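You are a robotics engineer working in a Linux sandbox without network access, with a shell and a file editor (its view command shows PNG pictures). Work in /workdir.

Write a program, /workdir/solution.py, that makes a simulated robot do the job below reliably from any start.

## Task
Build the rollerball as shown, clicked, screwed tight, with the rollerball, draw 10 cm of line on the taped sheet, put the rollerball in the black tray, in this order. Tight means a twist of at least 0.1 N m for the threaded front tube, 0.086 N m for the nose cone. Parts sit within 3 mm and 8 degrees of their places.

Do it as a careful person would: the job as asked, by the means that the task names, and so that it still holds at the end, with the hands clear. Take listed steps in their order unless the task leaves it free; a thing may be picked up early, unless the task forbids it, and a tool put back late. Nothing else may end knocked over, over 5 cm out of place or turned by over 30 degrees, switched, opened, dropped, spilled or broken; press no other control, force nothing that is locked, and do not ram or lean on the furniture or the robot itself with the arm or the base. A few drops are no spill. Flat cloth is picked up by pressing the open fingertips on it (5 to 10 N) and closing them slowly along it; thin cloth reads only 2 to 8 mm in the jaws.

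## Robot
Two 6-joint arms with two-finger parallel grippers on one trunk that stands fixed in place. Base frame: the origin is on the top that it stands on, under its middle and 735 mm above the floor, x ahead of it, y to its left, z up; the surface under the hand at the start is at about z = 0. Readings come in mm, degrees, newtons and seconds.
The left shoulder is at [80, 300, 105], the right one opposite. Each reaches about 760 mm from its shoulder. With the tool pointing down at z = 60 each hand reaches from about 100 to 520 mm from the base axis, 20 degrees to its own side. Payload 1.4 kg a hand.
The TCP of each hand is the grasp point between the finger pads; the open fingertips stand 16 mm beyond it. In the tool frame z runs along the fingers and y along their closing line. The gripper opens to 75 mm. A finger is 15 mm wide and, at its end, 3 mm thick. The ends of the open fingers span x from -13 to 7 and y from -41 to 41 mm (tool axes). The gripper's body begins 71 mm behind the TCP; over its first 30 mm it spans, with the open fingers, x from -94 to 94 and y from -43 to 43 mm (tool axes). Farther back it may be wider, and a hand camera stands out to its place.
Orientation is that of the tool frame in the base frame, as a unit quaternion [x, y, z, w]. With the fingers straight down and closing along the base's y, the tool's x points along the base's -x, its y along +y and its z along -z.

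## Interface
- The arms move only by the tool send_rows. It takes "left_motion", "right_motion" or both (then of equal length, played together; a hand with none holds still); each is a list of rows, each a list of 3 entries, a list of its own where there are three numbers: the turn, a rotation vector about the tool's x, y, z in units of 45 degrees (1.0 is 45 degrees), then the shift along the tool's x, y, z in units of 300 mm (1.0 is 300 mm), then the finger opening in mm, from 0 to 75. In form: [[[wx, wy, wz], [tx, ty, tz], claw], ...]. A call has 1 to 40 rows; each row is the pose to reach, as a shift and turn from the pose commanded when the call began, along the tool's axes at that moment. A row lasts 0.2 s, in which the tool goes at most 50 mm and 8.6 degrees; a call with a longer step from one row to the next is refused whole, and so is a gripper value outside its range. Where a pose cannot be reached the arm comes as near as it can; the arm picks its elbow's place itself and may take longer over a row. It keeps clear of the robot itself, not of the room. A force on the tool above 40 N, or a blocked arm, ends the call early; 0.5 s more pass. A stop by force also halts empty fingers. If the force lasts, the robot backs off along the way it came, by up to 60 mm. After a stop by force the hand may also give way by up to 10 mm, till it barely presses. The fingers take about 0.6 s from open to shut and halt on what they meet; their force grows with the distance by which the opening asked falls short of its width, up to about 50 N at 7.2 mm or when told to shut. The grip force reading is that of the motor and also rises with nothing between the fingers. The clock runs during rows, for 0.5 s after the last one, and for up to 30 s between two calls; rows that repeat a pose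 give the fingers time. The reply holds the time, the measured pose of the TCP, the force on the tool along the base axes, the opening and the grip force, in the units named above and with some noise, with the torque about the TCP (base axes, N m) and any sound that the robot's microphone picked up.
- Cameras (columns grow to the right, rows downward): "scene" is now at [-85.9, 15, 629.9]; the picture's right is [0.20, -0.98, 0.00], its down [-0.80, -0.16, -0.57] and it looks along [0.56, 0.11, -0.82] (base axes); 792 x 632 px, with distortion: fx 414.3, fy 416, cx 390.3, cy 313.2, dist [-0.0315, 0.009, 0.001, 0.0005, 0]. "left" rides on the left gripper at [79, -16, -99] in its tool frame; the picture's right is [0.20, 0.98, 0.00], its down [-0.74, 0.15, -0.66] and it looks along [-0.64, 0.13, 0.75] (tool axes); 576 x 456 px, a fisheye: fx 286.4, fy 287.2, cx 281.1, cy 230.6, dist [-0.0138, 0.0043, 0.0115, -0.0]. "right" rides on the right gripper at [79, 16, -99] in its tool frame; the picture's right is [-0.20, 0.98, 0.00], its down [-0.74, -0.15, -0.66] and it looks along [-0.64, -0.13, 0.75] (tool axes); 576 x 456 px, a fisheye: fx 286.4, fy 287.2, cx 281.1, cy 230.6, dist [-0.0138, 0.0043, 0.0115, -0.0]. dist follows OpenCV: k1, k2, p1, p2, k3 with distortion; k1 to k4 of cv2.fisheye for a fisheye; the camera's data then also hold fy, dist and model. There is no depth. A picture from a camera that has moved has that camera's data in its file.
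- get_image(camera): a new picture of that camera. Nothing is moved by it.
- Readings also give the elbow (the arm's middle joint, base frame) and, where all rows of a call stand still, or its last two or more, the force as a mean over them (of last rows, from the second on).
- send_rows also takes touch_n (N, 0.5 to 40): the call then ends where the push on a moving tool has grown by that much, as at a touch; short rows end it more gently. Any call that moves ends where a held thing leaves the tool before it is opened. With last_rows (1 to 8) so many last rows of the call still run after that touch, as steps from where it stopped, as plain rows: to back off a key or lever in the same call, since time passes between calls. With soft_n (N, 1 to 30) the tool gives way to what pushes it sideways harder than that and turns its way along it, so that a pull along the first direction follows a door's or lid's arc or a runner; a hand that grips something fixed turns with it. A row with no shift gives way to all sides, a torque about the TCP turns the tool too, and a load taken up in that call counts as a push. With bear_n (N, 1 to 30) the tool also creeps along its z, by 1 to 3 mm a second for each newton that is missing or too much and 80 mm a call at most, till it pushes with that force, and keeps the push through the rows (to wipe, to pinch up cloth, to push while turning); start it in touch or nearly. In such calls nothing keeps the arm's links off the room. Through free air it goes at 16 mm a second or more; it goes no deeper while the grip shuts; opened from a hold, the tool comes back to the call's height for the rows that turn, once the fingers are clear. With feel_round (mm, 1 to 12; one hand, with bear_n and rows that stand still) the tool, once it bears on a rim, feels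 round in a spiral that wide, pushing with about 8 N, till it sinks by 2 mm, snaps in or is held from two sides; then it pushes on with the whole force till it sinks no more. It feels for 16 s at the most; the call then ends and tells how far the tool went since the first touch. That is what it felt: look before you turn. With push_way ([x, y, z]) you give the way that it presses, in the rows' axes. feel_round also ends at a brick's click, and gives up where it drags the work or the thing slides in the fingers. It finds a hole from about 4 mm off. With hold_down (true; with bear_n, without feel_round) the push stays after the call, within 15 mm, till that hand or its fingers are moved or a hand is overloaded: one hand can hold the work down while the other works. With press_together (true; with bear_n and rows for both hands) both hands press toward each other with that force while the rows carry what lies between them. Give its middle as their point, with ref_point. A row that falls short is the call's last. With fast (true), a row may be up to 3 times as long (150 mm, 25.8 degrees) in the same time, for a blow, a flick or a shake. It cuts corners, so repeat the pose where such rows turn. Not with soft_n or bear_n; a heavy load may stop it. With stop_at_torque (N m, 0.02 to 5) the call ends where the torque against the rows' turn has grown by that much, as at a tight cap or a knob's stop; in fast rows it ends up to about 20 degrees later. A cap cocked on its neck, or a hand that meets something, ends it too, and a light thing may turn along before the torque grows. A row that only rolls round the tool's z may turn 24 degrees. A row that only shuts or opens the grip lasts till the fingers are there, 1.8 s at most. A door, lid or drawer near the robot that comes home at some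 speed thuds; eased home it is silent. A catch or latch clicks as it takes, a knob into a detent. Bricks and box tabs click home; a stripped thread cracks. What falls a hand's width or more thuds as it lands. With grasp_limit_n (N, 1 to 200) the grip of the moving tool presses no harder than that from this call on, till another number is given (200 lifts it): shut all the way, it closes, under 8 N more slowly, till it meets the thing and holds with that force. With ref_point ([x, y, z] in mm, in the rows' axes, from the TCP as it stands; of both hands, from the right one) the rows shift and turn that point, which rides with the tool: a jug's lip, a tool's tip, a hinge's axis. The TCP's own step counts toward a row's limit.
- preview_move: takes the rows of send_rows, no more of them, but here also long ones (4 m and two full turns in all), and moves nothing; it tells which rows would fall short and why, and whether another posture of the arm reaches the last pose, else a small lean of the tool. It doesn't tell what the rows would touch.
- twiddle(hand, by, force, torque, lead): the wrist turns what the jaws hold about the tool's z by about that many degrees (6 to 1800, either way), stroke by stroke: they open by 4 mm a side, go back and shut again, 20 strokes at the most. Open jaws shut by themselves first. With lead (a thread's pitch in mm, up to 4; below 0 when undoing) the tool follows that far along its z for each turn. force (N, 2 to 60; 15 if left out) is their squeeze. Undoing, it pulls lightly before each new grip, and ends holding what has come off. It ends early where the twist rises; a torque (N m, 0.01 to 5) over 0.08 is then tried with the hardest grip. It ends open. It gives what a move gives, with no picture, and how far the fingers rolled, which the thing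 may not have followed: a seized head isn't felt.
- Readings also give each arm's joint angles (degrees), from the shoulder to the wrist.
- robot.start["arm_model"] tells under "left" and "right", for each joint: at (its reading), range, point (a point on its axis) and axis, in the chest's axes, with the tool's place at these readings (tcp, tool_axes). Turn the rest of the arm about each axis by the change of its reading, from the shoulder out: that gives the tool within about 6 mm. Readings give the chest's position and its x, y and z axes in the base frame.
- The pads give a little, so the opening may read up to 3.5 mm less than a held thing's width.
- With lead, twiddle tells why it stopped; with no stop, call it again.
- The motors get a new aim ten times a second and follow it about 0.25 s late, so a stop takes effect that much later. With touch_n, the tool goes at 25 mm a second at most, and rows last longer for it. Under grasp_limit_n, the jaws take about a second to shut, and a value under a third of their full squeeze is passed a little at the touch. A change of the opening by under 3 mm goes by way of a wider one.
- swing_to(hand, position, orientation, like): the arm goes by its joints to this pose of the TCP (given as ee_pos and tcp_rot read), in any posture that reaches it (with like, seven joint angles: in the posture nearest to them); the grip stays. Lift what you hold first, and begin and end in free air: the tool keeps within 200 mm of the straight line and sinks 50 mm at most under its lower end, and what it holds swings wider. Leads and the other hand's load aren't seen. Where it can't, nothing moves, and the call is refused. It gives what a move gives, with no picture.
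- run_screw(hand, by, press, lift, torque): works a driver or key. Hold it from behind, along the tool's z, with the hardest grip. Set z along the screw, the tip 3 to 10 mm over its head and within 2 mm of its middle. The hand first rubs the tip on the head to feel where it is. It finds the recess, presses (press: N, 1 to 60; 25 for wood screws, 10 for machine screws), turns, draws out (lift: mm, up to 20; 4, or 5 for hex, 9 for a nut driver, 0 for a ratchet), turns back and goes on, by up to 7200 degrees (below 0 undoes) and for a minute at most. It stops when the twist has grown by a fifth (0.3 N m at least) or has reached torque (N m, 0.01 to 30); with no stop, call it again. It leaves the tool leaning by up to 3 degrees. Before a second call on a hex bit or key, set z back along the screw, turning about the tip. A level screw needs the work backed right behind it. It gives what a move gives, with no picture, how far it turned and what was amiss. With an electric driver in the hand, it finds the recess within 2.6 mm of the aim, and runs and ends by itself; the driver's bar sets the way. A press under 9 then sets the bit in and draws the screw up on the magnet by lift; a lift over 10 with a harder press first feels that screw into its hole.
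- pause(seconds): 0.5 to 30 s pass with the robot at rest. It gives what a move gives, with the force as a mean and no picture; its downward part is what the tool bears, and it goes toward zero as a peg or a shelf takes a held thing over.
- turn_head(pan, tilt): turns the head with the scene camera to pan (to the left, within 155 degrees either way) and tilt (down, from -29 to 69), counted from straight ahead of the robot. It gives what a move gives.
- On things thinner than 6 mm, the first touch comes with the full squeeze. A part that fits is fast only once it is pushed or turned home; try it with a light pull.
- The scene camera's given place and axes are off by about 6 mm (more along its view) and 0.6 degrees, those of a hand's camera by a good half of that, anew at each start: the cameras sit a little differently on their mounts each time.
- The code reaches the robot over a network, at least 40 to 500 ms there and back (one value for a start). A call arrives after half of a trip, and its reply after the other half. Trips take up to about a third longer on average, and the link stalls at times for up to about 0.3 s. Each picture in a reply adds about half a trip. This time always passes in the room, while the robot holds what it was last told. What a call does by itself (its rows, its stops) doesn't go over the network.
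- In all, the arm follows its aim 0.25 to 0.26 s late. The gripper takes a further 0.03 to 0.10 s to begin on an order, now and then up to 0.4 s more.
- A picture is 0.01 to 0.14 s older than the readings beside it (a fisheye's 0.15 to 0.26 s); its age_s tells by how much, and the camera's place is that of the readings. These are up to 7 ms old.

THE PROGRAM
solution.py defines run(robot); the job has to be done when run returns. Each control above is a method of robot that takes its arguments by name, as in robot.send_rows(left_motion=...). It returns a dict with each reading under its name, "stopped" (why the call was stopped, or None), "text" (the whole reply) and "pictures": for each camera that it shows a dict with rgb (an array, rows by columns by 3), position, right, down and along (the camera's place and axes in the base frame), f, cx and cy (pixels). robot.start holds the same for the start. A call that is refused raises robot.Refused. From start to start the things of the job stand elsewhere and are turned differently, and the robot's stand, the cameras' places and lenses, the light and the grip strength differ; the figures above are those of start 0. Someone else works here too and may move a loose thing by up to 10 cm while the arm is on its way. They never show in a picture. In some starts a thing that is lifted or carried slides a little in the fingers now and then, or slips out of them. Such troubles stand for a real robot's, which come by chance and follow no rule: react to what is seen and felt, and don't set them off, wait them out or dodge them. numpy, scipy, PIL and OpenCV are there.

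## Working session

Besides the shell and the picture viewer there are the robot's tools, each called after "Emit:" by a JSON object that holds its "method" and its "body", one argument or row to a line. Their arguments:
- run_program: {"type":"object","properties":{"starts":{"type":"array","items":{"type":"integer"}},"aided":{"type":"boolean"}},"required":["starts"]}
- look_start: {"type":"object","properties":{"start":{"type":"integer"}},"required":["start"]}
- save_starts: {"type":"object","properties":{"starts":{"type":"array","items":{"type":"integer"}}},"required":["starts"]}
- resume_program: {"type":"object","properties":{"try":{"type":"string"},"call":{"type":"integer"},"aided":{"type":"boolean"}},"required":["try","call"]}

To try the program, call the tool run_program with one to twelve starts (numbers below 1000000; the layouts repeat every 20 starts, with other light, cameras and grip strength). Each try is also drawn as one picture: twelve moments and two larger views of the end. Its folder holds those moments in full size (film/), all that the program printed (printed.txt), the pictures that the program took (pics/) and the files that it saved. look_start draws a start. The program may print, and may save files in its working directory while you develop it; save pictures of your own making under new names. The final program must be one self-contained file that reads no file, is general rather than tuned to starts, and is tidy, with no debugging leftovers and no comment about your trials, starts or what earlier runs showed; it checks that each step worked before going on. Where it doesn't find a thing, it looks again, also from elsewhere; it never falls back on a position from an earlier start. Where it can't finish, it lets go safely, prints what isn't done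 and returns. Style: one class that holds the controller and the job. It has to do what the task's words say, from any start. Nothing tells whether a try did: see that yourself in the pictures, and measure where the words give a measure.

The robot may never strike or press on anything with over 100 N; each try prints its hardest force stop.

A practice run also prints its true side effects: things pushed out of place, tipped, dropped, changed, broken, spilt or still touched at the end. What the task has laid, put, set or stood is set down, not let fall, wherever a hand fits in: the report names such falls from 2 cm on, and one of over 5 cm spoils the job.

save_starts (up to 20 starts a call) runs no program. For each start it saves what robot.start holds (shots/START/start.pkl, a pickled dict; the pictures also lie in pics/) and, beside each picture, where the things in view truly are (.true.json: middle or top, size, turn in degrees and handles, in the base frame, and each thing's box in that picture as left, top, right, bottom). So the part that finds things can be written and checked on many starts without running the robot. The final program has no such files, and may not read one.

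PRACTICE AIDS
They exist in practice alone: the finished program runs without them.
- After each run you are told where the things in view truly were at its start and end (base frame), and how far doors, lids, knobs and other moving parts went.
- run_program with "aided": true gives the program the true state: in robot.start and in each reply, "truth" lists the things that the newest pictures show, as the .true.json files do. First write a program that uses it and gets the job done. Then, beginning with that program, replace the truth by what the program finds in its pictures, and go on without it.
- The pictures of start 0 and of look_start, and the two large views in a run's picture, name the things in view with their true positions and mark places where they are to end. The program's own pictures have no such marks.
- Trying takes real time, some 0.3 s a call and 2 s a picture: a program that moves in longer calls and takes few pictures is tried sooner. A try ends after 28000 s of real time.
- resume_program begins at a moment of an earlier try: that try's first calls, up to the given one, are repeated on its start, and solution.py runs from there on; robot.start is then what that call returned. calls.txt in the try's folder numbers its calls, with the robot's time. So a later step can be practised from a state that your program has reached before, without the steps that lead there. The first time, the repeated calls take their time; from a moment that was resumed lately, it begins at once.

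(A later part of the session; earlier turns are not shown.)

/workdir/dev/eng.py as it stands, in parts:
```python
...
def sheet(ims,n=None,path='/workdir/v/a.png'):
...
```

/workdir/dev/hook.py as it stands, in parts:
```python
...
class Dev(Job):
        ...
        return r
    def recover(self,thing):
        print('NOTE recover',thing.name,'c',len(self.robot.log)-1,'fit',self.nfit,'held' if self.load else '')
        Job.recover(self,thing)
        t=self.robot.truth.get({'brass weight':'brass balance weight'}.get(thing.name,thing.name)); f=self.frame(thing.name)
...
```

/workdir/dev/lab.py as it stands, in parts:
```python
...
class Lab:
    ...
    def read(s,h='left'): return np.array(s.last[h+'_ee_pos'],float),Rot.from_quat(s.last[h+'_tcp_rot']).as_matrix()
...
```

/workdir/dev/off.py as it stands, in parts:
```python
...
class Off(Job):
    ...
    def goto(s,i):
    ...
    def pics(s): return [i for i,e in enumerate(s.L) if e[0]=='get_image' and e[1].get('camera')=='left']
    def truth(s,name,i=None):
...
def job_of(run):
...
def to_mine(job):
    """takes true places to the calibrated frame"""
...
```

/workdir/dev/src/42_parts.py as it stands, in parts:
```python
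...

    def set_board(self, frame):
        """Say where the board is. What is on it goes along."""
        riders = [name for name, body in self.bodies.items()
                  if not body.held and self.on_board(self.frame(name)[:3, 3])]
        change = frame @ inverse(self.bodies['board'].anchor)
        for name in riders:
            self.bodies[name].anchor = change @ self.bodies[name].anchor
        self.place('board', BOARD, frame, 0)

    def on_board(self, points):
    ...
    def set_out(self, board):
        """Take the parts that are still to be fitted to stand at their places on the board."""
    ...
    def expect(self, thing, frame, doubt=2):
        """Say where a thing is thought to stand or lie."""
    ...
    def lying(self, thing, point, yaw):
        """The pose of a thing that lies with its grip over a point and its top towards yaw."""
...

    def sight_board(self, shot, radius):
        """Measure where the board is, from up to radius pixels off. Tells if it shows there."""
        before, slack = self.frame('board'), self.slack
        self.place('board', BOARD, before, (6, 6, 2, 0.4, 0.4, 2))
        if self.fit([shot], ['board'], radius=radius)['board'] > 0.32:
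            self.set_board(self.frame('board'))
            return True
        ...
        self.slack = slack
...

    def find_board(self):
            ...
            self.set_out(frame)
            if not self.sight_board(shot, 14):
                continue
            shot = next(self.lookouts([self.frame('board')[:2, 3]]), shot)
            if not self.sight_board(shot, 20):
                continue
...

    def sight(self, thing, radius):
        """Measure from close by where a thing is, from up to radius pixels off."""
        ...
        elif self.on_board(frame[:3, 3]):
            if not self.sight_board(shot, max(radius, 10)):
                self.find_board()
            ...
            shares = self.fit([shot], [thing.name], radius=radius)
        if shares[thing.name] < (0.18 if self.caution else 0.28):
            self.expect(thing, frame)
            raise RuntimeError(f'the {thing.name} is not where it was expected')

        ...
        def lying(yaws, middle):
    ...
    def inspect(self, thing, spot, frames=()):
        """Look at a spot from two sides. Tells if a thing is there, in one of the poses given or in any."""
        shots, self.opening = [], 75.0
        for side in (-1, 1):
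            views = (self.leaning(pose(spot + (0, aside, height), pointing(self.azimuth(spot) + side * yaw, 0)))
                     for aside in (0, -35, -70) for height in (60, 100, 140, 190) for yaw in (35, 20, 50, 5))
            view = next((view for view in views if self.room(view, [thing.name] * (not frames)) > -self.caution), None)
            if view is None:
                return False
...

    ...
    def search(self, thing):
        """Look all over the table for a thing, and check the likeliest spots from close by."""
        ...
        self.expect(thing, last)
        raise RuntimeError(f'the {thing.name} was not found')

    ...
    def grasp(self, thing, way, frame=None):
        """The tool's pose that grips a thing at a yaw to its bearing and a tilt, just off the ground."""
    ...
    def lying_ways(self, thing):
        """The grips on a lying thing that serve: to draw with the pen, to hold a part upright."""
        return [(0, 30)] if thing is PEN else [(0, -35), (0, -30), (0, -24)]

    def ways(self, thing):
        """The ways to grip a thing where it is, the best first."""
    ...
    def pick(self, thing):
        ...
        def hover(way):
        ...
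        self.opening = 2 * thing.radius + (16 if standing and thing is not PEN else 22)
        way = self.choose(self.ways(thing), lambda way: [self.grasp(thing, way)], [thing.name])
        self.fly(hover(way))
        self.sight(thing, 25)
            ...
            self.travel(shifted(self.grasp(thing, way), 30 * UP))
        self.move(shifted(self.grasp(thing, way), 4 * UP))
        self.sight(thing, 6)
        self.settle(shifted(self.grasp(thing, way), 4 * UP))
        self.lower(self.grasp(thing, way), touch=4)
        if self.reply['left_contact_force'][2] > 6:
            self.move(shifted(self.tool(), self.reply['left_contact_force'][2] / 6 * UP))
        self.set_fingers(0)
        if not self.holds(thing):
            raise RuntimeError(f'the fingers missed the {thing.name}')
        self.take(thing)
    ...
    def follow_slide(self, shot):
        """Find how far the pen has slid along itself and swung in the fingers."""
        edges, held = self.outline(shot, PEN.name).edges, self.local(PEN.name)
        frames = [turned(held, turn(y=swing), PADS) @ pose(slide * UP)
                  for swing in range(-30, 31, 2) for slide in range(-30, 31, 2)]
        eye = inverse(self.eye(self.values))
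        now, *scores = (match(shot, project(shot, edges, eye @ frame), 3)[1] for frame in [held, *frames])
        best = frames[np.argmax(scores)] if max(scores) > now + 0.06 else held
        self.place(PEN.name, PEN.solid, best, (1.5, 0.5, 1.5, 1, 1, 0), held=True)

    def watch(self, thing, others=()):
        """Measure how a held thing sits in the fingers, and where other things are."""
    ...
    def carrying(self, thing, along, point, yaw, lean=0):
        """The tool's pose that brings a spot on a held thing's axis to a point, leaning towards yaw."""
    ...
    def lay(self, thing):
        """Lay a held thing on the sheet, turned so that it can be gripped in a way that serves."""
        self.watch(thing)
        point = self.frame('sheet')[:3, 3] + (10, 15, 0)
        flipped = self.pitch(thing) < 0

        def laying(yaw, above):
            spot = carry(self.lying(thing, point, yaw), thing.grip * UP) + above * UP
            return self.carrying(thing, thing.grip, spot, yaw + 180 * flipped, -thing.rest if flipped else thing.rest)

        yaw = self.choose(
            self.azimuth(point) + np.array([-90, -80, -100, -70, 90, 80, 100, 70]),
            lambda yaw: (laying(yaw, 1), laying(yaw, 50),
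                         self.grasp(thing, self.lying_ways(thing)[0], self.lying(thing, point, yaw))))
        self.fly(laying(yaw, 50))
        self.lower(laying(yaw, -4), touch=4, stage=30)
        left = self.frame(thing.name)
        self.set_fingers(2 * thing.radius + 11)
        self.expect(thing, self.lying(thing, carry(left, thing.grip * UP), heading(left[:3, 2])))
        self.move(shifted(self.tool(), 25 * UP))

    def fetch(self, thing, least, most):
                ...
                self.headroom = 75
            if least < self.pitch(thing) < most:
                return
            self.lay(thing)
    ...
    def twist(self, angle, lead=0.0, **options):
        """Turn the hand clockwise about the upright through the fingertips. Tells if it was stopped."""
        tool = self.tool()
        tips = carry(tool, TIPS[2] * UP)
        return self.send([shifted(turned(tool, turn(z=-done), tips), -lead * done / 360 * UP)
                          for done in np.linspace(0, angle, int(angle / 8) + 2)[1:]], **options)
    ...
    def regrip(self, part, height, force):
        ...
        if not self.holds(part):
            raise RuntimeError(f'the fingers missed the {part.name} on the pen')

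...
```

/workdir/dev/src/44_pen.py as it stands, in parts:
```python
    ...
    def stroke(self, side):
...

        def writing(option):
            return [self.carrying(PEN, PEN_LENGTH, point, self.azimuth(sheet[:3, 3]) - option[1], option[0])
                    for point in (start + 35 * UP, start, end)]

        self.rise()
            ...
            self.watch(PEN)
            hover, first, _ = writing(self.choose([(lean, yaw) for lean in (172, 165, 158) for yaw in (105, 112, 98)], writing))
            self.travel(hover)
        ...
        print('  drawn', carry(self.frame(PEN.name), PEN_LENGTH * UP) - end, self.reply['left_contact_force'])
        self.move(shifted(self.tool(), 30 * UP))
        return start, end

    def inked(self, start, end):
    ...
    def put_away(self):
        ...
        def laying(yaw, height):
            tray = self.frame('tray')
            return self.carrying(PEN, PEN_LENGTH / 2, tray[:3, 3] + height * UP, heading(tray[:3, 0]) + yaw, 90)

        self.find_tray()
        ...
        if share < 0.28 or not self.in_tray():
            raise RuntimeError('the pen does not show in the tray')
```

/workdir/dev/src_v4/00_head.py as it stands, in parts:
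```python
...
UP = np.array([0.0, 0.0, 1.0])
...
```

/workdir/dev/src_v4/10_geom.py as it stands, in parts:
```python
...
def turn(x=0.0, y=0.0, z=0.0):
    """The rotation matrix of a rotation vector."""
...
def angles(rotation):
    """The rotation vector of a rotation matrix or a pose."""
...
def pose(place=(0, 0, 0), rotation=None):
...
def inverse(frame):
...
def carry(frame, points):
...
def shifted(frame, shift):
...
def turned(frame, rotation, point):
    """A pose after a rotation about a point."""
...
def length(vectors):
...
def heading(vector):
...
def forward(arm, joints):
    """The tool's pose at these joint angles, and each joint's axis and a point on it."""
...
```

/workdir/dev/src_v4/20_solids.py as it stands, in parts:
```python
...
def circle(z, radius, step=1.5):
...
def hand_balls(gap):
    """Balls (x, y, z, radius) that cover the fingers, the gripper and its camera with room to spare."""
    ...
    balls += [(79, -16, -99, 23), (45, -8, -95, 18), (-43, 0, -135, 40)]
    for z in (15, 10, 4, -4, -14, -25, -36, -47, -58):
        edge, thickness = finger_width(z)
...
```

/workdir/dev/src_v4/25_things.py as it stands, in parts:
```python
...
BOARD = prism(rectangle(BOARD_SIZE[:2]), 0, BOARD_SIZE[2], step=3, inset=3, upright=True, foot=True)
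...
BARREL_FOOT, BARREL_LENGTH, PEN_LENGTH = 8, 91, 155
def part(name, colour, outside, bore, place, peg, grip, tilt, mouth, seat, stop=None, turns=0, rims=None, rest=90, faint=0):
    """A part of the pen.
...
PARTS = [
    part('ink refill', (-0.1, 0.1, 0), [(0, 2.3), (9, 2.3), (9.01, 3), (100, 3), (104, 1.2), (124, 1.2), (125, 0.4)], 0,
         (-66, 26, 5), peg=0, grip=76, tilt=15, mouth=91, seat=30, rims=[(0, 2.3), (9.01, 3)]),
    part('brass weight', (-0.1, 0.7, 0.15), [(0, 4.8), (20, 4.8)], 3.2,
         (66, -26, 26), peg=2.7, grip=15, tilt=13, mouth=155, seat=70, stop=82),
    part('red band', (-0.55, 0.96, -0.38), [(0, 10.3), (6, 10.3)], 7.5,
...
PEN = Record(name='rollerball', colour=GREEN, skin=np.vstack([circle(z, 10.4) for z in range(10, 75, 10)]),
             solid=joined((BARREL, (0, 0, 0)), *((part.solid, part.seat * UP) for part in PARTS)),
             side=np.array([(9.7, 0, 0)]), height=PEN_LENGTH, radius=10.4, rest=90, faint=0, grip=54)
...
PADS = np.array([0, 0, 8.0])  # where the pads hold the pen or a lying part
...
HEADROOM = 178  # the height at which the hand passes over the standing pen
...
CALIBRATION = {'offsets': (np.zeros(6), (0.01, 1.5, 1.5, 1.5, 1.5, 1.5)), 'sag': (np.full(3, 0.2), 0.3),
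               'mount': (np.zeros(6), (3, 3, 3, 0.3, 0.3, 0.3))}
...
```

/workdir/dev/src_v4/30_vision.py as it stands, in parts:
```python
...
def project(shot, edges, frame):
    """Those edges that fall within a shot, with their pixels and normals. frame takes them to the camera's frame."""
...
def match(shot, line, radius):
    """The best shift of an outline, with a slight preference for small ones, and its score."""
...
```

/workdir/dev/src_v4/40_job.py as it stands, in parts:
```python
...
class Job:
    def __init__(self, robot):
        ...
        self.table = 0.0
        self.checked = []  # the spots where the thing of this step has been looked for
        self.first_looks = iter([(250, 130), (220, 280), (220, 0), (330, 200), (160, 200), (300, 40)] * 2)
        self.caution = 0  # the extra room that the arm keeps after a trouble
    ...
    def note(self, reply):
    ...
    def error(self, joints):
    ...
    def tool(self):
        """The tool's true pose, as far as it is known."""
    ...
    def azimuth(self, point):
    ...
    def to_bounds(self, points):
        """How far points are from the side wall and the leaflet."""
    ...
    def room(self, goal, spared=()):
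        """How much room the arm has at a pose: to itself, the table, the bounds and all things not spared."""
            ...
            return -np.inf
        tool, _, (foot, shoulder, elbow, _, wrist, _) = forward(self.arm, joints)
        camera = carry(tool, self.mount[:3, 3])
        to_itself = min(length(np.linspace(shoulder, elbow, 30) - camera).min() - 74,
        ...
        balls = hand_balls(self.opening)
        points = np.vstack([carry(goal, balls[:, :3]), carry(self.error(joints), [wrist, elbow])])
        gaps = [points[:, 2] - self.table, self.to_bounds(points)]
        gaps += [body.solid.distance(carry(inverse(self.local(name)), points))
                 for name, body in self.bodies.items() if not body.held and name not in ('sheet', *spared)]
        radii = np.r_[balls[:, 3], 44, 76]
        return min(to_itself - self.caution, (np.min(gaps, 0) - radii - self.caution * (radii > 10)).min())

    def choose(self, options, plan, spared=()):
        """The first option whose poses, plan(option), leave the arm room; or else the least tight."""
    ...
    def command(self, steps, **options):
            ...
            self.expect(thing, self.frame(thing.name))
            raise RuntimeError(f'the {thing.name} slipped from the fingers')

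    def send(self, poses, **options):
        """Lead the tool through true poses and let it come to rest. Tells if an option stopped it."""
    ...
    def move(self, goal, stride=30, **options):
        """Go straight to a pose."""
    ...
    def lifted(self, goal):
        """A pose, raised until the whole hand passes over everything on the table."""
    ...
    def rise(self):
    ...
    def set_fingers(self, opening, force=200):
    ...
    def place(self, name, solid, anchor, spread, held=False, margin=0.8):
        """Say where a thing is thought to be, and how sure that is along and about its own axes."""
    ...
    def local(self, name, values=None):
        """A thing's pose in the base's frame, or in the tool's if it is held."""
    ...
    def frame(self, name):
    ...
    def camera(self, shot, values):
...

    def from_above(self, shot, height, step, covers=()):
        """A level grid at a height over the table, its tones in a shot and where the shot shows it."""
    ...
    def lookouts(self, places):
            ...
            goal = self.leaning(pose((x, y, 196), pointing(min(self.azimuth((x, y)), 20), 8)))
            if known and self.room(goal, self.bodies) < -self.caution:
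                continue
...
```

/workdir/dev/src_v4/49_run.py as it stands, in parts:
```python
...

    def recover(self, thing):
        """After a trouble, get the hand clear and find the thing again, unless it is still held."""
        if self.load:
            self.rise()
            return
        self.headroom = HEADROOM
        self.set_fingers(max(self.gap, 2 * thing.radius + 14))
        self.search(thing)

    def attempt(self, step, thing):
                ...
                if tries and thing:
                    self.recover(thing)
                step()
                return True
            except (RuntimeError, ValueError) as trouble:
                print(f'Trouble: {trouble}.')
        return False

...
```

View /workdir/v/a.png

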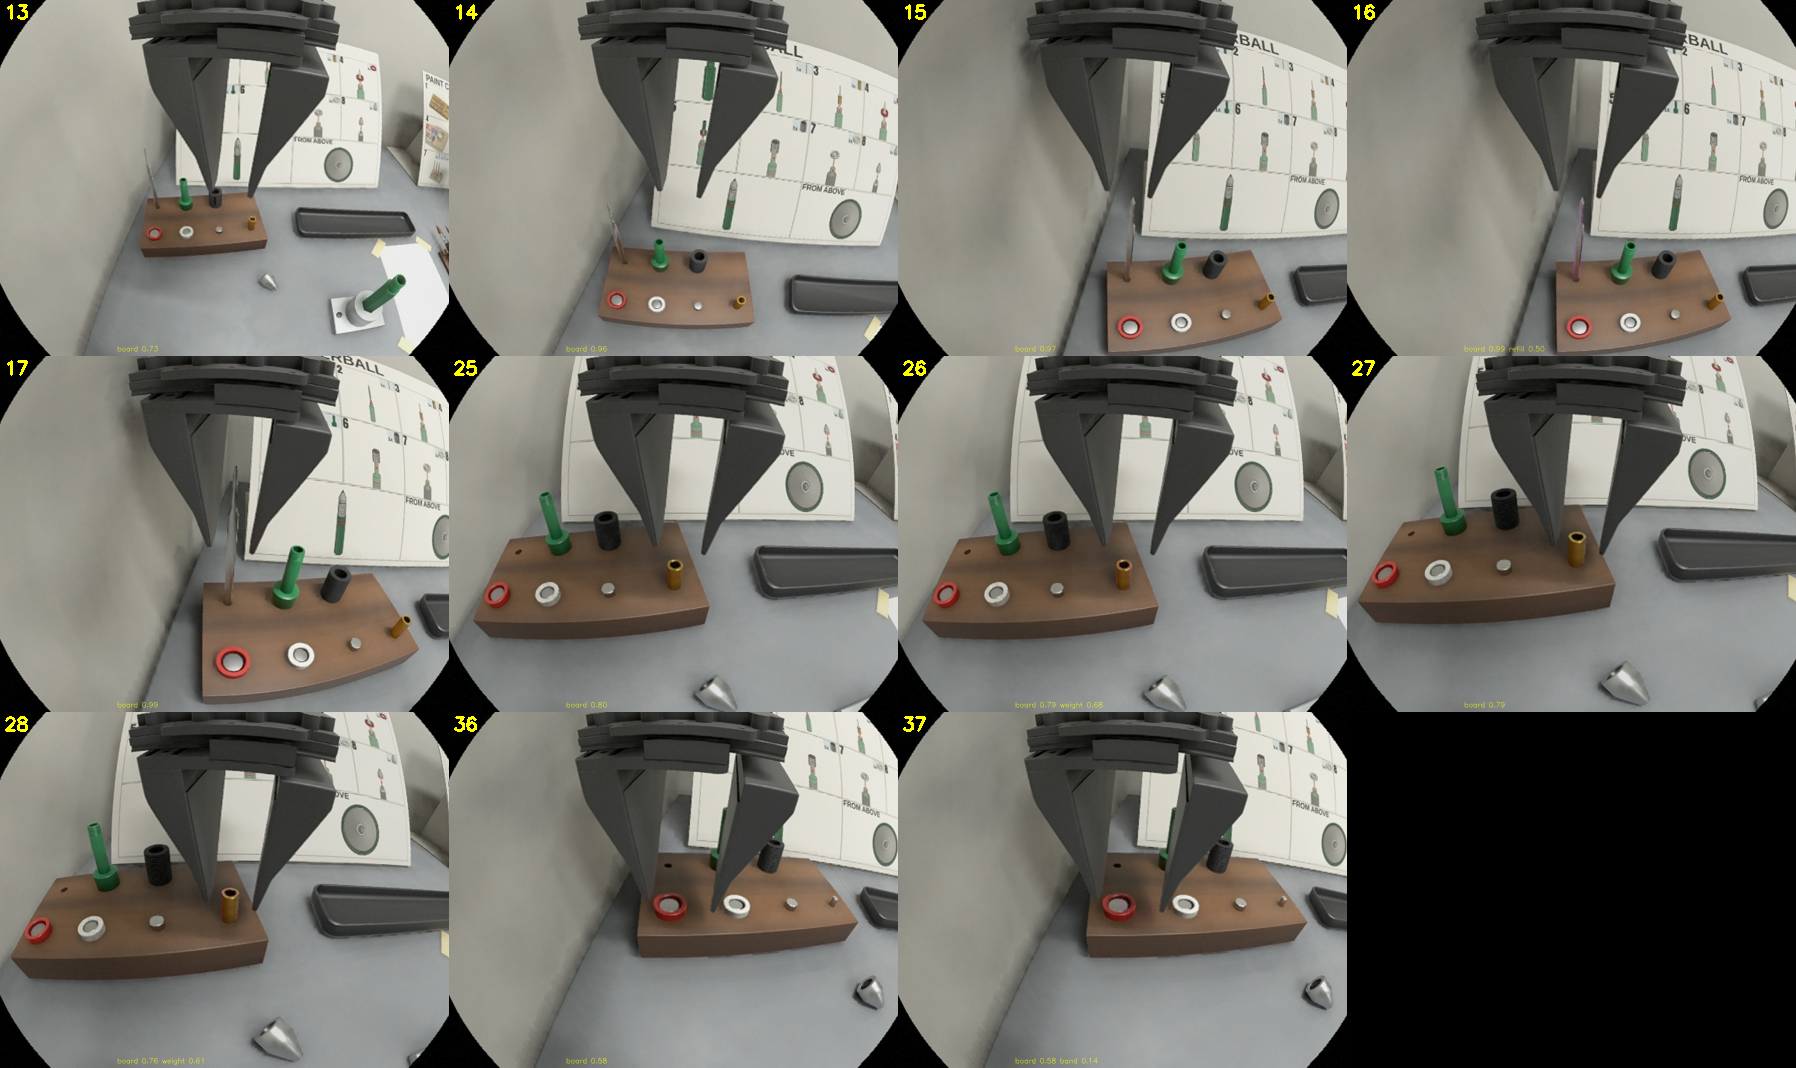

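```bash
cd /workdir/dev; cat > t29.py <<'E'
from off import *
for run,idx in (('033_start413',(100,101,116,117,120,121,122,124,125,126,128,134,135,142,143,144,146)),):
    j=job_of(run); H=j.frame('holder'); print(H[:3,3],heading(H[:3,0]),j.frame('sheet')[:3,3],heading(j.frame('sheet')[:3,0]),{k:j.values[k] for k in CALIBRATION})
    for i in idx:
        j.note(j.L[i][2]); T=j.tool(); b=hand_balls(j.gap); p=carry(T,b[:,:3]); d=j.to_bounds(p)-b[:,3]+6; k=d.argmin()
        print(i,T[:3,3].round(),'gap',j.gap,'to wall',round(d[k]),b[k].round(),j.reply['left_contact_force'],j.reply['left_moment'])
E
python3 t29.py; cat t23.py | head -30
```

```text
[228.01 110.68   1.03] 2.386821284218839 [253.67 -23.19   0.78] 2.4087320832686245 {'offsets': array([ 0.  ,  0.6 , -0.82, -1.39, -1.51, -1.91]), 'sag': array([-0.09,  0.06,  0.25]), 'mount': array([ 2.47, -7.63,  6.39,  0.39,  0.07,  0.07])}
100 [320. 376. 195.] gap 36.5 to wall 28 [  6.  44. -58.   5.] [-0.7, -0.6, -0.3] [0.02, 0.0, -0.01]
101 [321. 375.  53.] gap 36.5 to wall 30 [  6.  44. -58.   5.] [-0.7, -0.1, 2.2] [0.01, 0.04, 0.01]
116 [320. 385. 195.] gap 37.0 to wall 13 [-80.  44. -58.   5.] [-3.8, -1.9, -2.5] [0.01, -0.05, 0.02]
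117 [325. 385.  61.] gap 37.0 to wall 10 [-80.  44. -58.   5.] [-0.4, 0.2, 0.9] [-0.02, 0.01, -0.02]
120 [318. 377. 190.] gap 74.6 to wall 1 [-80.  63. -58.   5.] [-0.5, -5.4, -4.2] [0.17, 0.15, -0.29]
121 [328. 391. 195.] gap 75.0 to wall 2 [  6.  63. -58.   5.] [2.5, 0.6, 2.1] [-0.04, 0.02, 0.02]
122 [327. 384.  91.] gap 75.0 to wall 5 [  6.  63. -58.   5.] [0.3, 0.3, 0.7] [0.0, 0.0, -0.02]
124 [326. 384. 191.] gap 75.0 to wall 6 [  6.  63. -58.   5.] [1.3, -0.5, -0.8] [0.01, 0.02, 0.02]
125 [332. 339. 194.] gap 74.1 to wall 7 [-80.  63. -58.   5.] [5.0, -8.0, 2.6] [0.62, 0.22, -0.48]
126 [301. 338.  98.] gap 73.7 to wall 6 [-80.  63. -58.   5.] [0.1, -18.9, 12.6] [2.32, -0.06, -0.35]
128 [300. 340. 184.] gap 74.6 to wall 6 [-80.  63. -58.   5.] [-0.6, -5.1, -5.1] [0.04, 0.12, -0.07]
134 [332. 339. 195.] gap 74.4 to wall 8 [-80.  63. -58.   5.] [5.7, -5.7, 3.1] [0.56, 0.16, -0.43]
135 [302. 337.  94.] gap 73.9 to wall 7 [-80.  63. -58.   5.] [-1.9, -18.0, 9.4] [2.14, -0.16, -0.31]
142 [332. 339. 195.] gap 74.1 to wall 8 [-80.  63. -58.   5.] [6.8, -8.0, 3.4] [0.8, 0.23, -0.6]
143 [302. 334. 116.] gap 75.0 to wall 9 [-80.  63. -58.   5.] [-1.6, -1.4, -0.1] [-0.04, 0.03, 0.02]
144 [328. 337. 168.] gap 74.8 to wall 8 [-80.  63. -58.   5.] [-2.5, -4.7, -4.5] [-0.04, -0.01, 0.09]
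146 [329. 338. 196.] gap 74.8 to wall 8 [-80.  63. -58.   5.] [-0.7, -3.1, -3.5] [0.02, 0.0, -0.04]
from off import *
def why(job,goal,spared=()):
    joints=job.posture(goal)
    if joints is None: return 'unreach'
    tool, _, (foot, shoulder, elbow, _, wrist, _) = forward(job.arm, joints); camera = carry(tool, job.mount[:3, 3])
    r=dict(upper=length(np.linspace(shoulder, elbow, 30) - camera).min() - 74,foot=length(foot + 40 * UP - camera) - 84,wr=length((carry(tool, WRIST) - foot)[:2]) - 112)
    balls = hand_balls(job.opening); points = np.vstack([carry(goal, balls[:, :3]), carry(job.error(joints), [wrist, elbow])]); radii = np.r_[balls[:, 3], 55, 72]
    G={'table':points[:,2]-job.table,'bounds':job.to_bounds(points),**{n:b.solid.distance(carry(inverse(job.local(n)), points)) for n,b in job.bodies.items() if not b.held and n not in spared}}
    for n,g in G.items(): k=(g-radii).argmin(); r[n+('.elbow' if k==len(radii)-1 else '.wrist' if k==len(radii)-2 else f'.r{radii[k]:.0f}')]=(g-radii)[k]
    return {k:round(float(v),1) for k,v in r.items() if v<4},joints.round(),elbow.round()
if __name__=='__main__':
    job=job_of('032_start307'); P=job.pics(); M=to_mine(job); b=job.truth('board',P[11]); job.built=PARTS[:2]; job.stand_pen(); job.set_out(pose((*carry(M,b['centre'])[:2],job.table),turn(z=b['yaw']))); job.sight_board(job.goto(P[10]),20)
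    t=PARTS[2]; job.opening=36.6; print(job.frame(t.name)[:3,3],job.frame('holder')[:3,3],heading(job.frame('holder')[:3,0]),heading(job.frame('sheet')[:3,0]),job.values['offsets'])
    W=job.ways(t); R=[job.room(job.grasp(t,w),[t.name]) for w in W]
    for k in np.argsort(R)[::-1][:6]: print(k,np.round(W[k]),why(job,job.grasp(t,W[k]),[t.name]))
    job=job_of('032_start319'); P=job.pics(); M=to_mine(job); b=job.truth('board',P[11]); job.built=PARTS; job.set_out(pose((*carry(M,b['centre'])[:2],job.table),turn(z=b['yaw']))); job.opening=42.8
    pt=job.frame('sheet')[:3,3]+(10,15,0); print(pt,job.azimuth(pt))
    for y in (-100,-90,-80,-70,-60,60,70,80,90,100):
        f=job.lying(PEN,pt,job.azimuth(pt)+y); job.expect(PEN,f); print(y,why(job,job.grasp(PEN,(0,30)),[PEN.name]))
```

```bash
cd /workdir/dev; python3 - <<'E'
def sub(p,*pairs):
    s=open('src/'+p).read()
    for a,b in pairs:
        assert s.count(a)==1,(p,a,s.count(a)); s=s.replace(a,b)
    open('src/'+p,'w').write(s)
sub('20_solids.py',("for z in (15, 10, 4, -4, -14, -25, -36, -47, -58):","for z in (15, 10, 4, -4, -14, -25, -36, -47, -58, -68):"))
sub('40_job.py',
("""        tool, _, (foot, shoulder, elbow, _, wrist, _) = forward(self.arm, joints)
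""","""        tool, axes, (foot, shoulder, elbow, _, wrist, _) = forward(self.arm, joints)
"""),
("""        points = np.vstack([carry(goal, balls[:, :3]), carry(self.error(joints), [wrist, elbow])])
""","""        motor = [wrist + 54 * axes[4] + side * axes[3] for side in (-17, 17)]
        points = np.vstack([carry(goal, balls[:, :3]), carry(self.error(joints), [*motor, wrist, elbow])])
"""),
("radii = np.r_[balls[:, 3], 44, 76]","radii = np.r_[balls[:, 3], 13, 13, 36, 76]"),
("raise RuntimeError(f'the {thing.name} slipped from the fingers')","raise LookupError(f'the {thing.name} slipped from the fingers')"),
("""    def from_above(self""","""    def best_move(self, shot, names, moves, radius):
        \"\"\"That one of several moves after which some things together fit a shot best. The first is preferred.\"\"\"
        frames, edges = {name: self.frame(name) for name in names}, []
        for name, frame in frames.items():
            line = self.outline(shot, name)
            edges.append(np.c_[carry(frame, line.points), line.edges[:, 3:] @ frame[:3, :3].T])
        edges, world = np.vstack(edges), inverse(self.camera(shot, self.values))
        scores = np.array([match(shot, project(shot, edges, world @ move), radius)[1] for move in moves])
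        return moves[scores.argmax() if scores.max() > 1.1 * scores[0] else 0]

    def from_above(self"""),
)
sub('42_parts.py',
("""    def set_board(self, frame):
        \"\"\"Say where the board is. What is on it goes along.\"\"\"
        riders = [name for name, body in self.bodies.items()
                  if not body.held and self.on_board(self.frame(name)[:3, 3])]
        change = frame @ inverse(self.bodies['board'].anchor)
        for name in riders:
""","""    def riders(self):
        \"\"\"The names of the board and of what is on it.\"\"\"
        return [name for name, body in self.bodies.items() if not body.held and self.on_board(self.frame(name)[:3, 3])]

    def set_board(self, frame):
        \"\"\"Say where the board is. What is on it goes along.\"\"\"
        change = frame @ inverse(self.bodies['board'].anchor)
        for name in self.riders():
"""),
("""    def sight_board(self, shot, radius):
        \"\"\"Measure where the board is, from up to radius pixels off. Tells if it shows there.\"\"\"
        before, slack = self.frame('board'), self.slack
        self.place('board', BOARD, before, (6, 6, 2, 0.4, 0.4, 2))
        if self.fit([shot], ['board'], radius=radius)['board'] > 0.32:
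""","""    def sight_board(self, shot, doubt):
        \"\"\"Measure where the board is, from up to so far off. Tells if it shows there.\"\"\"
        before, slack, steps = self.frame('board'), self.slack, [0, *range(3, doubt, 3), *range(-3, -doubt, -3)]
        self.set_board(self.best_move(shot, self.riders(), [pose((x, y, 0)) for x in steps for y in steps], 4) @ before)
        self.place('board', BOARD, self.frame('board'), (2, 4, 2, 0.4, 0.4, 2))
        if self.fit([shot], ['board'], radius=5)['board'] > 0.32:
"""),
("self.sight_board(shot, max(radius, 10))","self.sight_board(shot, 6 + radius // 2)"),
("self.sight_board(shot, 14)","self.sight_board(shot, 17)"),
("self.sight_board(shot, 20)","self.sight_board(shot, 23)"),
("""        if shares[thing.name] < (0.18 if self.caution else 0.28):
            self.expect(thing, frame)
            raise RuntimeError(""","""        if shares[thing.name] < (0.18 if self.caution else 0.27 - thing.faint):
            self.expect(thing, frame)
            raise LookupError("""),
("""        shots, self.opening = [], 75.0
""","""        shots, self.opening = [], 24.0
"""),
("""            view = next((view for view in views if self.room(view, [thing.name] * (not frames)) > -self.caution), None)
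""","""            view = next((view for view in views if self.roomy(view, [thing.name] * (not frames))), None)
"""),
("raise RuntimeError(f'the {thing.name} was not found')","raise LookupError(f'the {thing.name} was not found')"),
("raise RuntimeError(f'the fingers missed the {part.name} on the pen')","raise LookupError(f'the fingers missed the {part.name} on the pen')"),
("return [(0, 30)] if thing is PEN","return [(0, 30), (180, -30)] if thing is PEN"),
("""        way = self.choose(self.ways(thing), lambda way: [self.grasp(thing, way)], [thing.name])
""","""        way = self.choose(self.ways(thing), lambda way: (self.grasp(thing, way), self.lifted(hover(way))), [thing.name])
"""),
("""        self.move(shifted(self.grasp(thing, way), 4 * UP))
        self.sight(thing, 6)
""","""        self.move(shifted(self.grasp(thing, way), 4 * UP))
        self.grip(thing, way)

    def grip(self, thing, way):
        \"\"\"With the fingers round a thing, measure its place again, shut them and lift it.\"\"\"
        self.sight(thing, 6)
"""),
("raise RuntimeError(f'the fingers missed the {thing.name}')","raise LookupError(f'the fingers missed the {thing.name}')"),
("""        edges, held = self.outline(shot, PEN.name).edges, self.local(PEN.name)
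        frames = [turned(held, turn(y=swing), PADS) @ pose(slide * UP)
                  for swing in range(-30, 31, 2) for slide in range(-30, 31, 2)]
        eye = inverse(self.eye(self.values))
        now, *scores = (match(shot, project(shot, edges, eye @ frame), 3)[1] for frame in [held, *frames])
        best = frames[np.argmax(scores)] if max(scores) > now + 0.06 else held
        self.place(PEN.name, PEN.solid, best, (1.5, 0.5, 1.5, 1, 1, 0), held=True)
""","""        tool, held, steps = self.tool(), self.local(PEN.name), sorted(range(-30, 31, 2), key=abs)
        back = inverse(tool @ held)
        moves = [tool @ turned(held, turn(y=swing), PADS) @ pose(slide * UP) @ back for swing in steps for slide in steps]
        held = inverse(tool) @ self.best_move(shot, [PEN.name], moves, 3) @ tool @ held
        self.place(PEN.name, PEN.solid, held, (1.5, 0.5, 1.5, 1, 1, 0), held=True)
"""),
("""        \"\"\"Lay a held thing on the sheet, turned so that it can be gripped in a way that serves.\"\"\"
        self.watch(thing)
        point = self.frame('sheet')[:3, 3] + (10, 15, 0)
        flipped = self.pitch(thing) < 0
""","""        \"\"\"Lay a held thing on the sheet, turned so that it can be gripped in a way that serves.

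        It would roll away, so if possible the fingers stay round it while the hand tilts to the new grip.
        \"\"\"
        self.watch(thing)
        point, pitch = self.frame('sheet')[:3, 3] + (10, 15, 0), self.pitch(thing)
        flipped = bool(pitch < 0)
        way = self.lying_ways(thing)[flipped and thing is PEN]
"""),
("""            self.azimuth(point) + np.array([-90, -80, -100, -70, 90, 80, 100, 70]),
            lambda yaw: (laying(yaw, 1), laying(yaw, 50),
                         self.grasp(thing, self.lying_ways(thing)[0], self.lying(thing, point, yaw))))
""","""            self.azimuth(point) + np.array([-90, -80, -100, -70, 90, 80, 100, 70]),
            lambda yaw: (laying(yaw, 1), laying(yaw, 50), self.grasp(thing, way, self.lying(thing, point, yaw))))
"""),
("""        self.set_fingers(2 * thing.radius + 11)
        self.expect(thing, self.lying(thing, carry(left, thing.grip * UP), heading(left[:3, 2])))
        self.move(shifted(self.tool(), 25 * UP))
""","""        self.set_fingers(2 * thing.radius + 7)
        self.expect(thing, self.lying(thing, carry(left, thing.grip * UP), heading(left[:3, 2])))
        if flipped and thing is not PEN:
            self.move(shifted(self.tool(), 25 * UP))
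            return
        tilts = np.linspace(pitch - (-thing.rest if flipped else thing.rest), way[1], 12)
        self.send([shifted(self.grasp(thing, (way[0], tilt)), 3 * UP) for tilt in tilts])
        self.grip(thing, way)
"""),
("""            if least < self.pitch(thing) < most:
""","""            if least < (abs(self.pitch(thing)) if thing is PEN else self.pitch(thing)) < most:
"""),
)
sub('40_job.py',
("""    def choose(self""","""    def roomy(self, goal, spared):
        \"\"\"Tells if the arm has ample room to come down to a pose and look from there.\"\"\"
        return all(self.room(step, spared) > 4 - self.caution for step in (goal, self.lifted(goal)))

    def choose(self"""),
("if known and self.room(goal, self.bodies) < -self.caution:","if known and self.room(goal, self.bodies) < -self.caution:"),
)
sub('44_pen.py',
("""        def writing(option):
            return [self.carrying(PEN, PEN_LENGTH, point, self.azimuth(sheet[:3, 3]) - option[1], option[0])
                    for point in (start + 35 * UP, start, end)]
""","""        options = [(yaw, lean) for lean in (172, 165, 158) for yaw in (-105, -112, -98)]
        if self.pitch(PEN) < 0:
            options = [(yaw, lean) for lean in (-172, -165, -158) for yaw in (0, 30, -30, 60)]

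        def writing(option):
            return [self.carrying(PEN, PEN_LENGTH, point, self.azimuth(sheet[:3, 3]) + option[0], option[1])
                    for point in (start + 35 * UP, start, end)]
"""),
("writing(self.choose([(lean, yaw) for lean in (172, 165, 158) for yaw in (105, 112, 98)], writing))","writing(self.choose(options, writing))"),
("""        tool = self.tool()
        print('  touch', carry(self.frame(PEN.name), PEN_LENGTH * UP) - start, self.reply['left_contact_force'])
""","""        tool, ends = self.tool(), [carry(self.frame(PEN.name), PEN_LENGTH * UP)]
        print('  touch', carry(self.frame(PEN.name), PEN_LENGTH * UP) - start, self.reply['left_contact_force'])
"""),
("""        self.move(shifted(self.tool(), 30 * UP))
        return start, end
""","""        ends.append(carry(self.frame(PEN.name), PEN_LENGTH * UP))
        self.move(shifted(self.tool(), 30 * UP))
        return [np.r_[tip[:2], sheet[2, 3]] for tip in ends]
"""),
("""            return self.carrying(PEN, PEN_LENGTH / 2, tray[:3, 3] + height * UP, heading(tray[:3, 0]) + yaw, 90)
""","""            lean = np.copysign(90, self.pitch(PEN))
            return self.carrying(PEN, PEN_LENGTH / 2, tray[:3, 3] + height * UP, heading(tray[:3, 0]) + yaw, lean)
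"""),
("raise RuntimeError('the pen does not show in the tray')","raise LookupError('the pen does not show in the tray')"),
)
sub('49_run.py',
("""    def recover(self, thing):
        \"\"\"After a trouble, get the hand clear and find the thing again, unless it is still held.\"\"\"
        if self.load:
            self.rise()
            return
        self.headroom = HEADROOM
        self.set_fingers(max(self.gap, 2 * thing.radius + 14))
        self.search(thing)
""","""    def recover(self, thing, lost):
        \"\"\"After a trouble, get the hand clear, and search for the thing if it is lost.\"\"\"
        if not self.load:
            self.headroom = HEADROOM
            self.set_fingers(max(self.gap, 2 * thing.radius + 14))
        self.rise()
        if lost:
            self.search(thing)
"""),
("""        self.checked = []
        for tries""","""        self.checked, lost = [], False
        for tries"""),
("self.recover(thing)","self.recover(thing, lost)"),
("""            except (RuntimeError, ValueError) as trouble:
                print(f'Trouble: {trouble}.')
""","""            except (RuntimeError, LookupError, ValueError) as trouble:
                print(f'Trouble: {trouble}.')
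                lost = isinstance(trouble, LookupError) and not self.load
"""),
)
s=open('hook.py').read().replace("def recover(self,thing):","def recover(self,thing,lost):").replace("Job.recover(self,thing)","Job.recover(self,thing,lost)"); open('hook.py','w').write(s)
E
cat > t30.py <<'E'
"""board sighting from perturbed guesses"""
from off import *
import time
rng=np.random.default_rng(0)
NAMES={'brass weight':'brass'}
for run in sys.argv[1:]:
    j=job_of(run); M=to_mine(j); out=[]
    for i in j.pics()[10:]:
        b=j.truth('board',i)
        if not b or not any('board' in t['name'] for t in j.L[i][2].get('truth',[])): continue
        shot=j.goto(i); B=pose((*carry(M,b['centre'])[:2],j.table),turn(z=b['yaw']+heading(M[:3,0])))
        if j.gap<20.5 or not (abs(carry(inverse(B),j.tool()[:3,3])[:2])<(85,48)).all() or j.tool()[2,3]>180: continue
        def there(p):
            t=j.truth(NAMES.get(p.name,p.name),i); return t and length((carry(M,t['centre'])-carry(B,p.place))[:2])<30
        k=0
        while k<6 and not there(PARTS[k]): k+=1
        for p in PARTS: j.bodies.pop(p.name,None)
        j.built=PARTS[:k]; res=[]
        for d in ((0,0),*rng.uniform(-9,9,(3,2))):
            j.slack=j.values[shot.name]=np.zeros(6); j.set_out(shifted(B,(*d,0))); t0=time.time(); ok=j.sight_board(shot,18); dt=time.time()-t0
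            res.append(np.r_[j.pixels(shot,j.frame(PARTS[k].name)[:3,3]),ok])
        th=PARTS[k]; j.expect(th,j.frame(th.name)); sh=j.fit([shot],['board',th.name],radius=6)
        res=np.array(res); out.append(f"{i}:{th.name[-4:]} {np.ptp(res[:,:2],axis=0).max():.1f}{'' if res[:,2].all() else '!'} {sh['board']:.2f}/{sh[th.name]:.2f}({length(j.values[th.name][:2]):.1f})")
    print(run[-3:],f'{dt:.1f}s',' | '.join(out),flush=True)
E
timeout 570 python3 t30.py 033_start413 033_start416 033_start402 033_start414 032_start319 033_start407
```

```text
413 0.2s 30:fill 0.7 0.99/0.51(0.6) | 32:fill 3.7 0.99/0.56(1.0) | 60:ight 0.8 0.53/0.86(0.4) | 62:ight 1.1 0.71/0.59(1.2) | 102:band 10.9 0.79/0.82(0.9) | 107:band 0.0 0.88/0.94(1.5) | 114:band 0.0 0.93/0.86(0.4) | 118:band 1.7 0.71/0.94(0.7) | 123:band 2.1 0.80/0.92(2.7) | 132:band 0.5 0.89/0.89(1.2) | 140:band 0.1 0.89/0.95(1.1)
416 0.2s 30:fill 0.0 0.85/0.74(1.1) | 32:fill 0.0 0.97/0.75(1.7) | 56:ight 0.0 0.73/0.83(0.5) | 58:ight 1.8 0.70/0.74(0.6) | 84:band 0.5 0.57/0.71(1.5) | 90:band 0.0 0.89/0.88(0.3) | 94:band 0.1 0.95/0.89(0.3) | 98:band 2.9 0.64/0.68(0.8) | 100:band 0.6 0.80/0.60(1.5) | 136:tube 0.0 0.98/0.71(0.6) | 138:tube 0.0 1.00/0.61(1.2) | 225:eeve 0.0 0.97/0.70(1.0) | 227:eeve 0.1 0.98/0.74(1.1) | 252:ring 0.1 0.80/0.66(2.4) | 254:ring 2.9 0.67/0.73(1.4) | 283:cone 0.1 0.74/0.12(0.9) | 288:cone 0.0 0.88/0.21(3.9) | 292:cone 0.1 0.92/0.10(4.7) | 307:cone 0.1 0.85/0.13(2.1) | 311:cone 0.1 0.97/0.08(5.2) | 315:cone 0.0 0.76/0.21(0.8) | 317:cone 0.6 0.74/0.24(4.1)
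402 0.1s 30:fill 0.0 0.91/0.73(0.7) | 32:fill 0.5 0.91/0.66(1.1) | 63:ight 0.0 0.89/0.79(0.6) | 65:ight 0.0 0.78/0.67(0.9) | 101:band 0.0 0.92/0.84(0.4) | 105:band 0.0 0.95/0.90(0.4) | 110:band 0.0 0.93/0.76(0.1) | 112:band 0.0 0.87/0.67(0.1) | 144:tube 0.0 0.88/0.78(0.3) | 146:tube 0.0 0.87/0.59(0.6) | 227:eeve 0.0 0.93/0.74(0.6) | 229:eeve 0.0 0.91/0.65(0.6) | 258:ring 0.2 0.78/0.97(0.5) | 260:ring 0.1 0.82/0.73(0.3) | 289:cone 0.1 0.80/0.69(1.3) | 291:cone 0.0 0.75/0.22(1.4) | 296:cone 0.1 0.91/0.79(0.7) | 300:cone 0.1 0.85/0.77(0.8) | 304:cone 0.0 0.76/0.61(1.3) | 306:cone 0.1 0.77/0.44(0.8)
414 0.2s 30:fill 0.0 0.99/0.80(0.7) | 32:fill 0.0 0.96/0.76(0.6) | 55:ight 1.3 0.73/0.65(0.8) | 57:ight 2.5 0.72/0.56(0.6) | 82:band 5.2 0.73/0.76(0.5) | 84:band 0.0 0.72/0.61(0.3) | 117:tube 0.0 0.96/0.64(0.6) | 119:tube 0.2 0.88/0.58(1.2) | 198:eeve 0.1 0.94/0.70(1.2) | 200:eeve 0.1 0.86/0.72(1.2) | 222:ring 0.3 0.74/0.69(0.4) | 224:ring 6.5 0.74/0.58(0.6) | 251:cone 0.1 0.75/0.54(1.4) | 253:cone 0.1 0.73/0.20(1.0) | 258:cone 0.1 0.95/0.60(1.4) | 262:cone 0.1 0.90/0.78(0.8) | 266:cone 0.1 0.75/0.51(1.4) | 268:cone 0.1 0.75/0.28(1.5)
319 0.2s 32:fill 0.2 0.79/0.79(0.7) | 34:fill 0.4 0.85/0.79(0.4) | 60:ight 0.0 0.79/0.68(0.3) | 62:ight 0.0 0.58/0.75(0.6) | 86:band 0.0 0.67/0.84(0.3) | 95:band 0.0 0.75/0.89(0.5) | 99:band 0.0 0.92/0.90(0.2) | 103:band 0.1 0.65/0.84(0.3) | 105:band 0.1 0.68/0.78(0.3) | 139:tube 0.0 0.85/0.71(0.8) | 141:tube 0.8 0.88/0.48(0.7) | 221:eeve 0.6 0.94/0.78(0.7) | 223:eeve 1.8 0.86/0.64(0.5) | 251:ring 0.0 0.71/0.88(0.3) | 253:ring 0.0 0.69/0.82(0.2) | 287:cone 0.0 0.73/0.69(0.8) | 289:cone 0.1 0.65/0.37(0.5)
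407 0.1s 30:fill 8.3 0.93/0.28(0.9) | 32:fill 5.7 0.47/0.29(2.5) | 60:ight 0.4 0.74/0.58(0.5) | 62:ight 0.5 0.58/0.57(1.0) | 87:band 0.7 0.84/0.65(1.2) | 89:band 0.8 0.78/0.64(0.7) | 115:tube 7.1 0.50/0.59(1.9) | 117:tube 2.4 0.48/0.56(1.3) | 188:eeve 5.2 0.85/0.78(0.6) | 190:eeve 3.5 0.85/0.68(0.5) | 226:ring 2.2 0.57/0.72(1.4) | 228:ring 3.8 0.62/0.59(1.1) | 252:cone 7.2 0.72/0.53(0.7) | 254:cone 6.2 0.72/0.32(1.2)
```

```bash
cd /workdir/dev; cat > t31.py <<'E'
from off import *
rng=np.random.default_rng(0)
ims=[]
for run,i,k in (('033_start413',102,2),('033_start414',224,5),('033_start407',115,3)):
    j=job_of(run); M=to_mine(j); b=j.truth('board',i); shot=j.goto(i); B=pose((*carry(M,b['centre'])[:2],j.table),turn(z=b['yaw']+heading(M[:3,0]))); j.built=PARTS[:k]; worst=None
    for d in ((0,0),*rng.uniform(-9,9,(7,2))):
        j.slack=j.values[shot.name]=np.zeros(6); j.set_out(shifted(B,(*d,0))); ok=j.sight_board(shot,18)
        F=inverse(B)@j.frame('board'); sc=match(shot,j.outline(shot,'board'),1)[1]
        print(run[-3:],np.round(d),F[:3,3].round(1),angles(F).round(1),j.slack.round(1),j.pixels(shot,j.frame(PARTS[k].name)[:3,3]).round(1),round(sc,2))
        if worst is None or sc<worst[0]:
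            im=cv2.resize((255*(shot.image[...,::-1]/255)**.7).astype(np.uint8),None,fx=2,fy=2,interpolation=cv2.INTER_CUBIC)
            for n in j.riders():
                for u in j.outline(shot,n).pixels: cv2.circle(im,tuple(np.int32(u*2+1)),1,(0,255,255),-1)
            worst=(sc,im[::-1,::-1][330:830,150:1050])
    ims.append(worst[1])
cv2.imwrite('../v/a.png',np.vstack([np.hstack(ims[:2]),np.hstack([ims[2],ims[2]*0])]))
E
python3 t31.py
```

```text
413 [0 0] [10.7 11.7 -2.1] [-0.4 -0.1 -0.1] [ 0.1 -0.2 -0.2 -0.1 -0.  -0. ] [293.5 201.4] 0.65
413 [ 2. -4.] [11.  11.6 -2.1] [-0.4 -0.1 -0.2] [ 0.1 -0.2 -0.1 -0.1 -0.1 -0. ] [293.5 201.4] 0.65
413 [-8. -9.] [10.8  4.2  0.8] [0.8 0.2 0.3] [-0.   0.2  0.2  0.2 -0.   0. ] [291.5 204.2] 0.48
413 [6. 7.] [11.9 12.4 -2.9] [-0.2  0.3  0.4] [-0.1 -0.2 -0.1 -0.  -0.  -0. ] [289.1 201.3] 0.62
413 [2. 4.] [10.5 12.  -2. ] [-0.3 -0.1 -0.1] [ 0.  -0.2 -0.2 -0.1 -0.  -0. ] [293.5 201.4] 0.65
413 [1. 8.] [10.2 11.9 -2.2] [-0.3 -0.1 -0.1] [-0.  -0.2 -0.2 -0.1  0.  -0. ] [293.6 201.4] 0.65
413 [ 6. -9.] [10.7 11.7 -2. ] [-0.4 -0.1 -0.1] [ 0.1 -0.2 -0.2 -0.1 -0.  -0. ] [293.5 201.4] 0.65
413 [ 6. -8.] [10.6 11.8 -2. ] [-0.4 -0.1 -0.1] [ 0.  -0.2 -0.2 -0.1 -0.  -0. ] [293.5 201.4] 0.65
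414 [0 0] [-4.7 -0.5 -7.2] [ 0.8 -0.3 -0.7] [ 0.1 -0.  -0.   0.3 -0.1  0. ] [283.5 198.2] 0.56
414 [ 4. -6.] [-3.  -2.9 -2.4] [-0.2  0.4  0.1] [-0.  -0.1 -0.1 -0.  -0.1  0. ] [277.2 198.7] 0.63
414 [7. 1.] [-4.9 -0.2 -7.5] [ 0.9 -0.3 -0.7] [ 0.1 -0.  -0.   0.3 -0.   0. ] [283.8 198.2] 0.56
414 [-4. -1.] [-2.6 -2.9 -2.4] [-0.2  0.4  0. ] [ 0.  -0.1 -0.1 -0.  -0.1  0. ] [277.1 198.7] 0.63
414 [-8. -7.] [-2.8 -3.  -2.5] [-0.2  0.4  0.1] [-0.  -0.1 -0.1 -0.  -0.1  0. ] [277.2 198.7] 0.63
414 [3. 3.] [-2.2 -2.9 -2.4] [-0.2  0.4 -0. ] [ 0.1 -0.1 -0.1 -0.  -0.2  0. ] [277.1 198.7] 0.63
414 [ 2. -2.] [-2.5 -2.9 -2.4] [-0.2  0.4  0. ] [ 0.  -0.1 -0.1 -0.  -0.1  0. ] [277.1 198.7] 0.63
414 [9. 9.] [-2.2 -2.9 -2.4] [-0.2  0.4 -0. ] [ 0.1 -0.1 -0.1 -0.  -0.2  0. ] [277.  198.7] 0.63
407 [0 0] [ -7.4 -13.3  -1.2] [-0.1  0.7  0.3] [ 0.1 -0.  -0.   0.  -0.2  0.1] [297.8 140.5] 0.35
407 [3. 3.] [-8.2 -9.5 -0.2] [-0.5  0.1  0.3] [ 0.1 -0.1 -0.1 -0.1 -0.1  0. ] [296.3 144.8] 0.3
407 [ 3. -2.] [-4.3 -9.5  0.3] [-0.4  0.   0.3] [-0.  -0.1 -0.1 -0.1 -0.  -0. ] [289.1 142.1] 0.27
407 [-7.  4.] [ -3.8 -13.3  -1. ] [-0.1  0.6  0.1] [-0.  -0.  -0.1 -0.  -0.1  0. ] [291.5 137.8] 0.33
407 [ 0. -3.] [-8.2 -9.5 -0.2] [-0.5  0.1  0.3] [ 0.1 -0.1 -0.1 -0.1 -0.1  0. ] [296.3 144.8] 0.3
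407 [-0.  7.] [ -3.8 -13.3  -1. ] [-0.1  0.6  0.1] [-0.  -0.  -0.1 -0.  -0.1  0. ] [291.4 137.8] 0.33
407 [ 8. -3.] [-8.6 -9.3 -0.1] [-0.5  0.1  0.3] [ 0.1 -0.1 -0.1 -0.1 -0.1  0. ] [296.3 144.8] 0.3
407 [ 1. -3.] [-8.2 -9.2 -0.6] [-0.5  0.1  0.3] [ 0.1 -0.1 -0.1 -0.1 -0.1  0. ] [296.  144.3] 0.31
```

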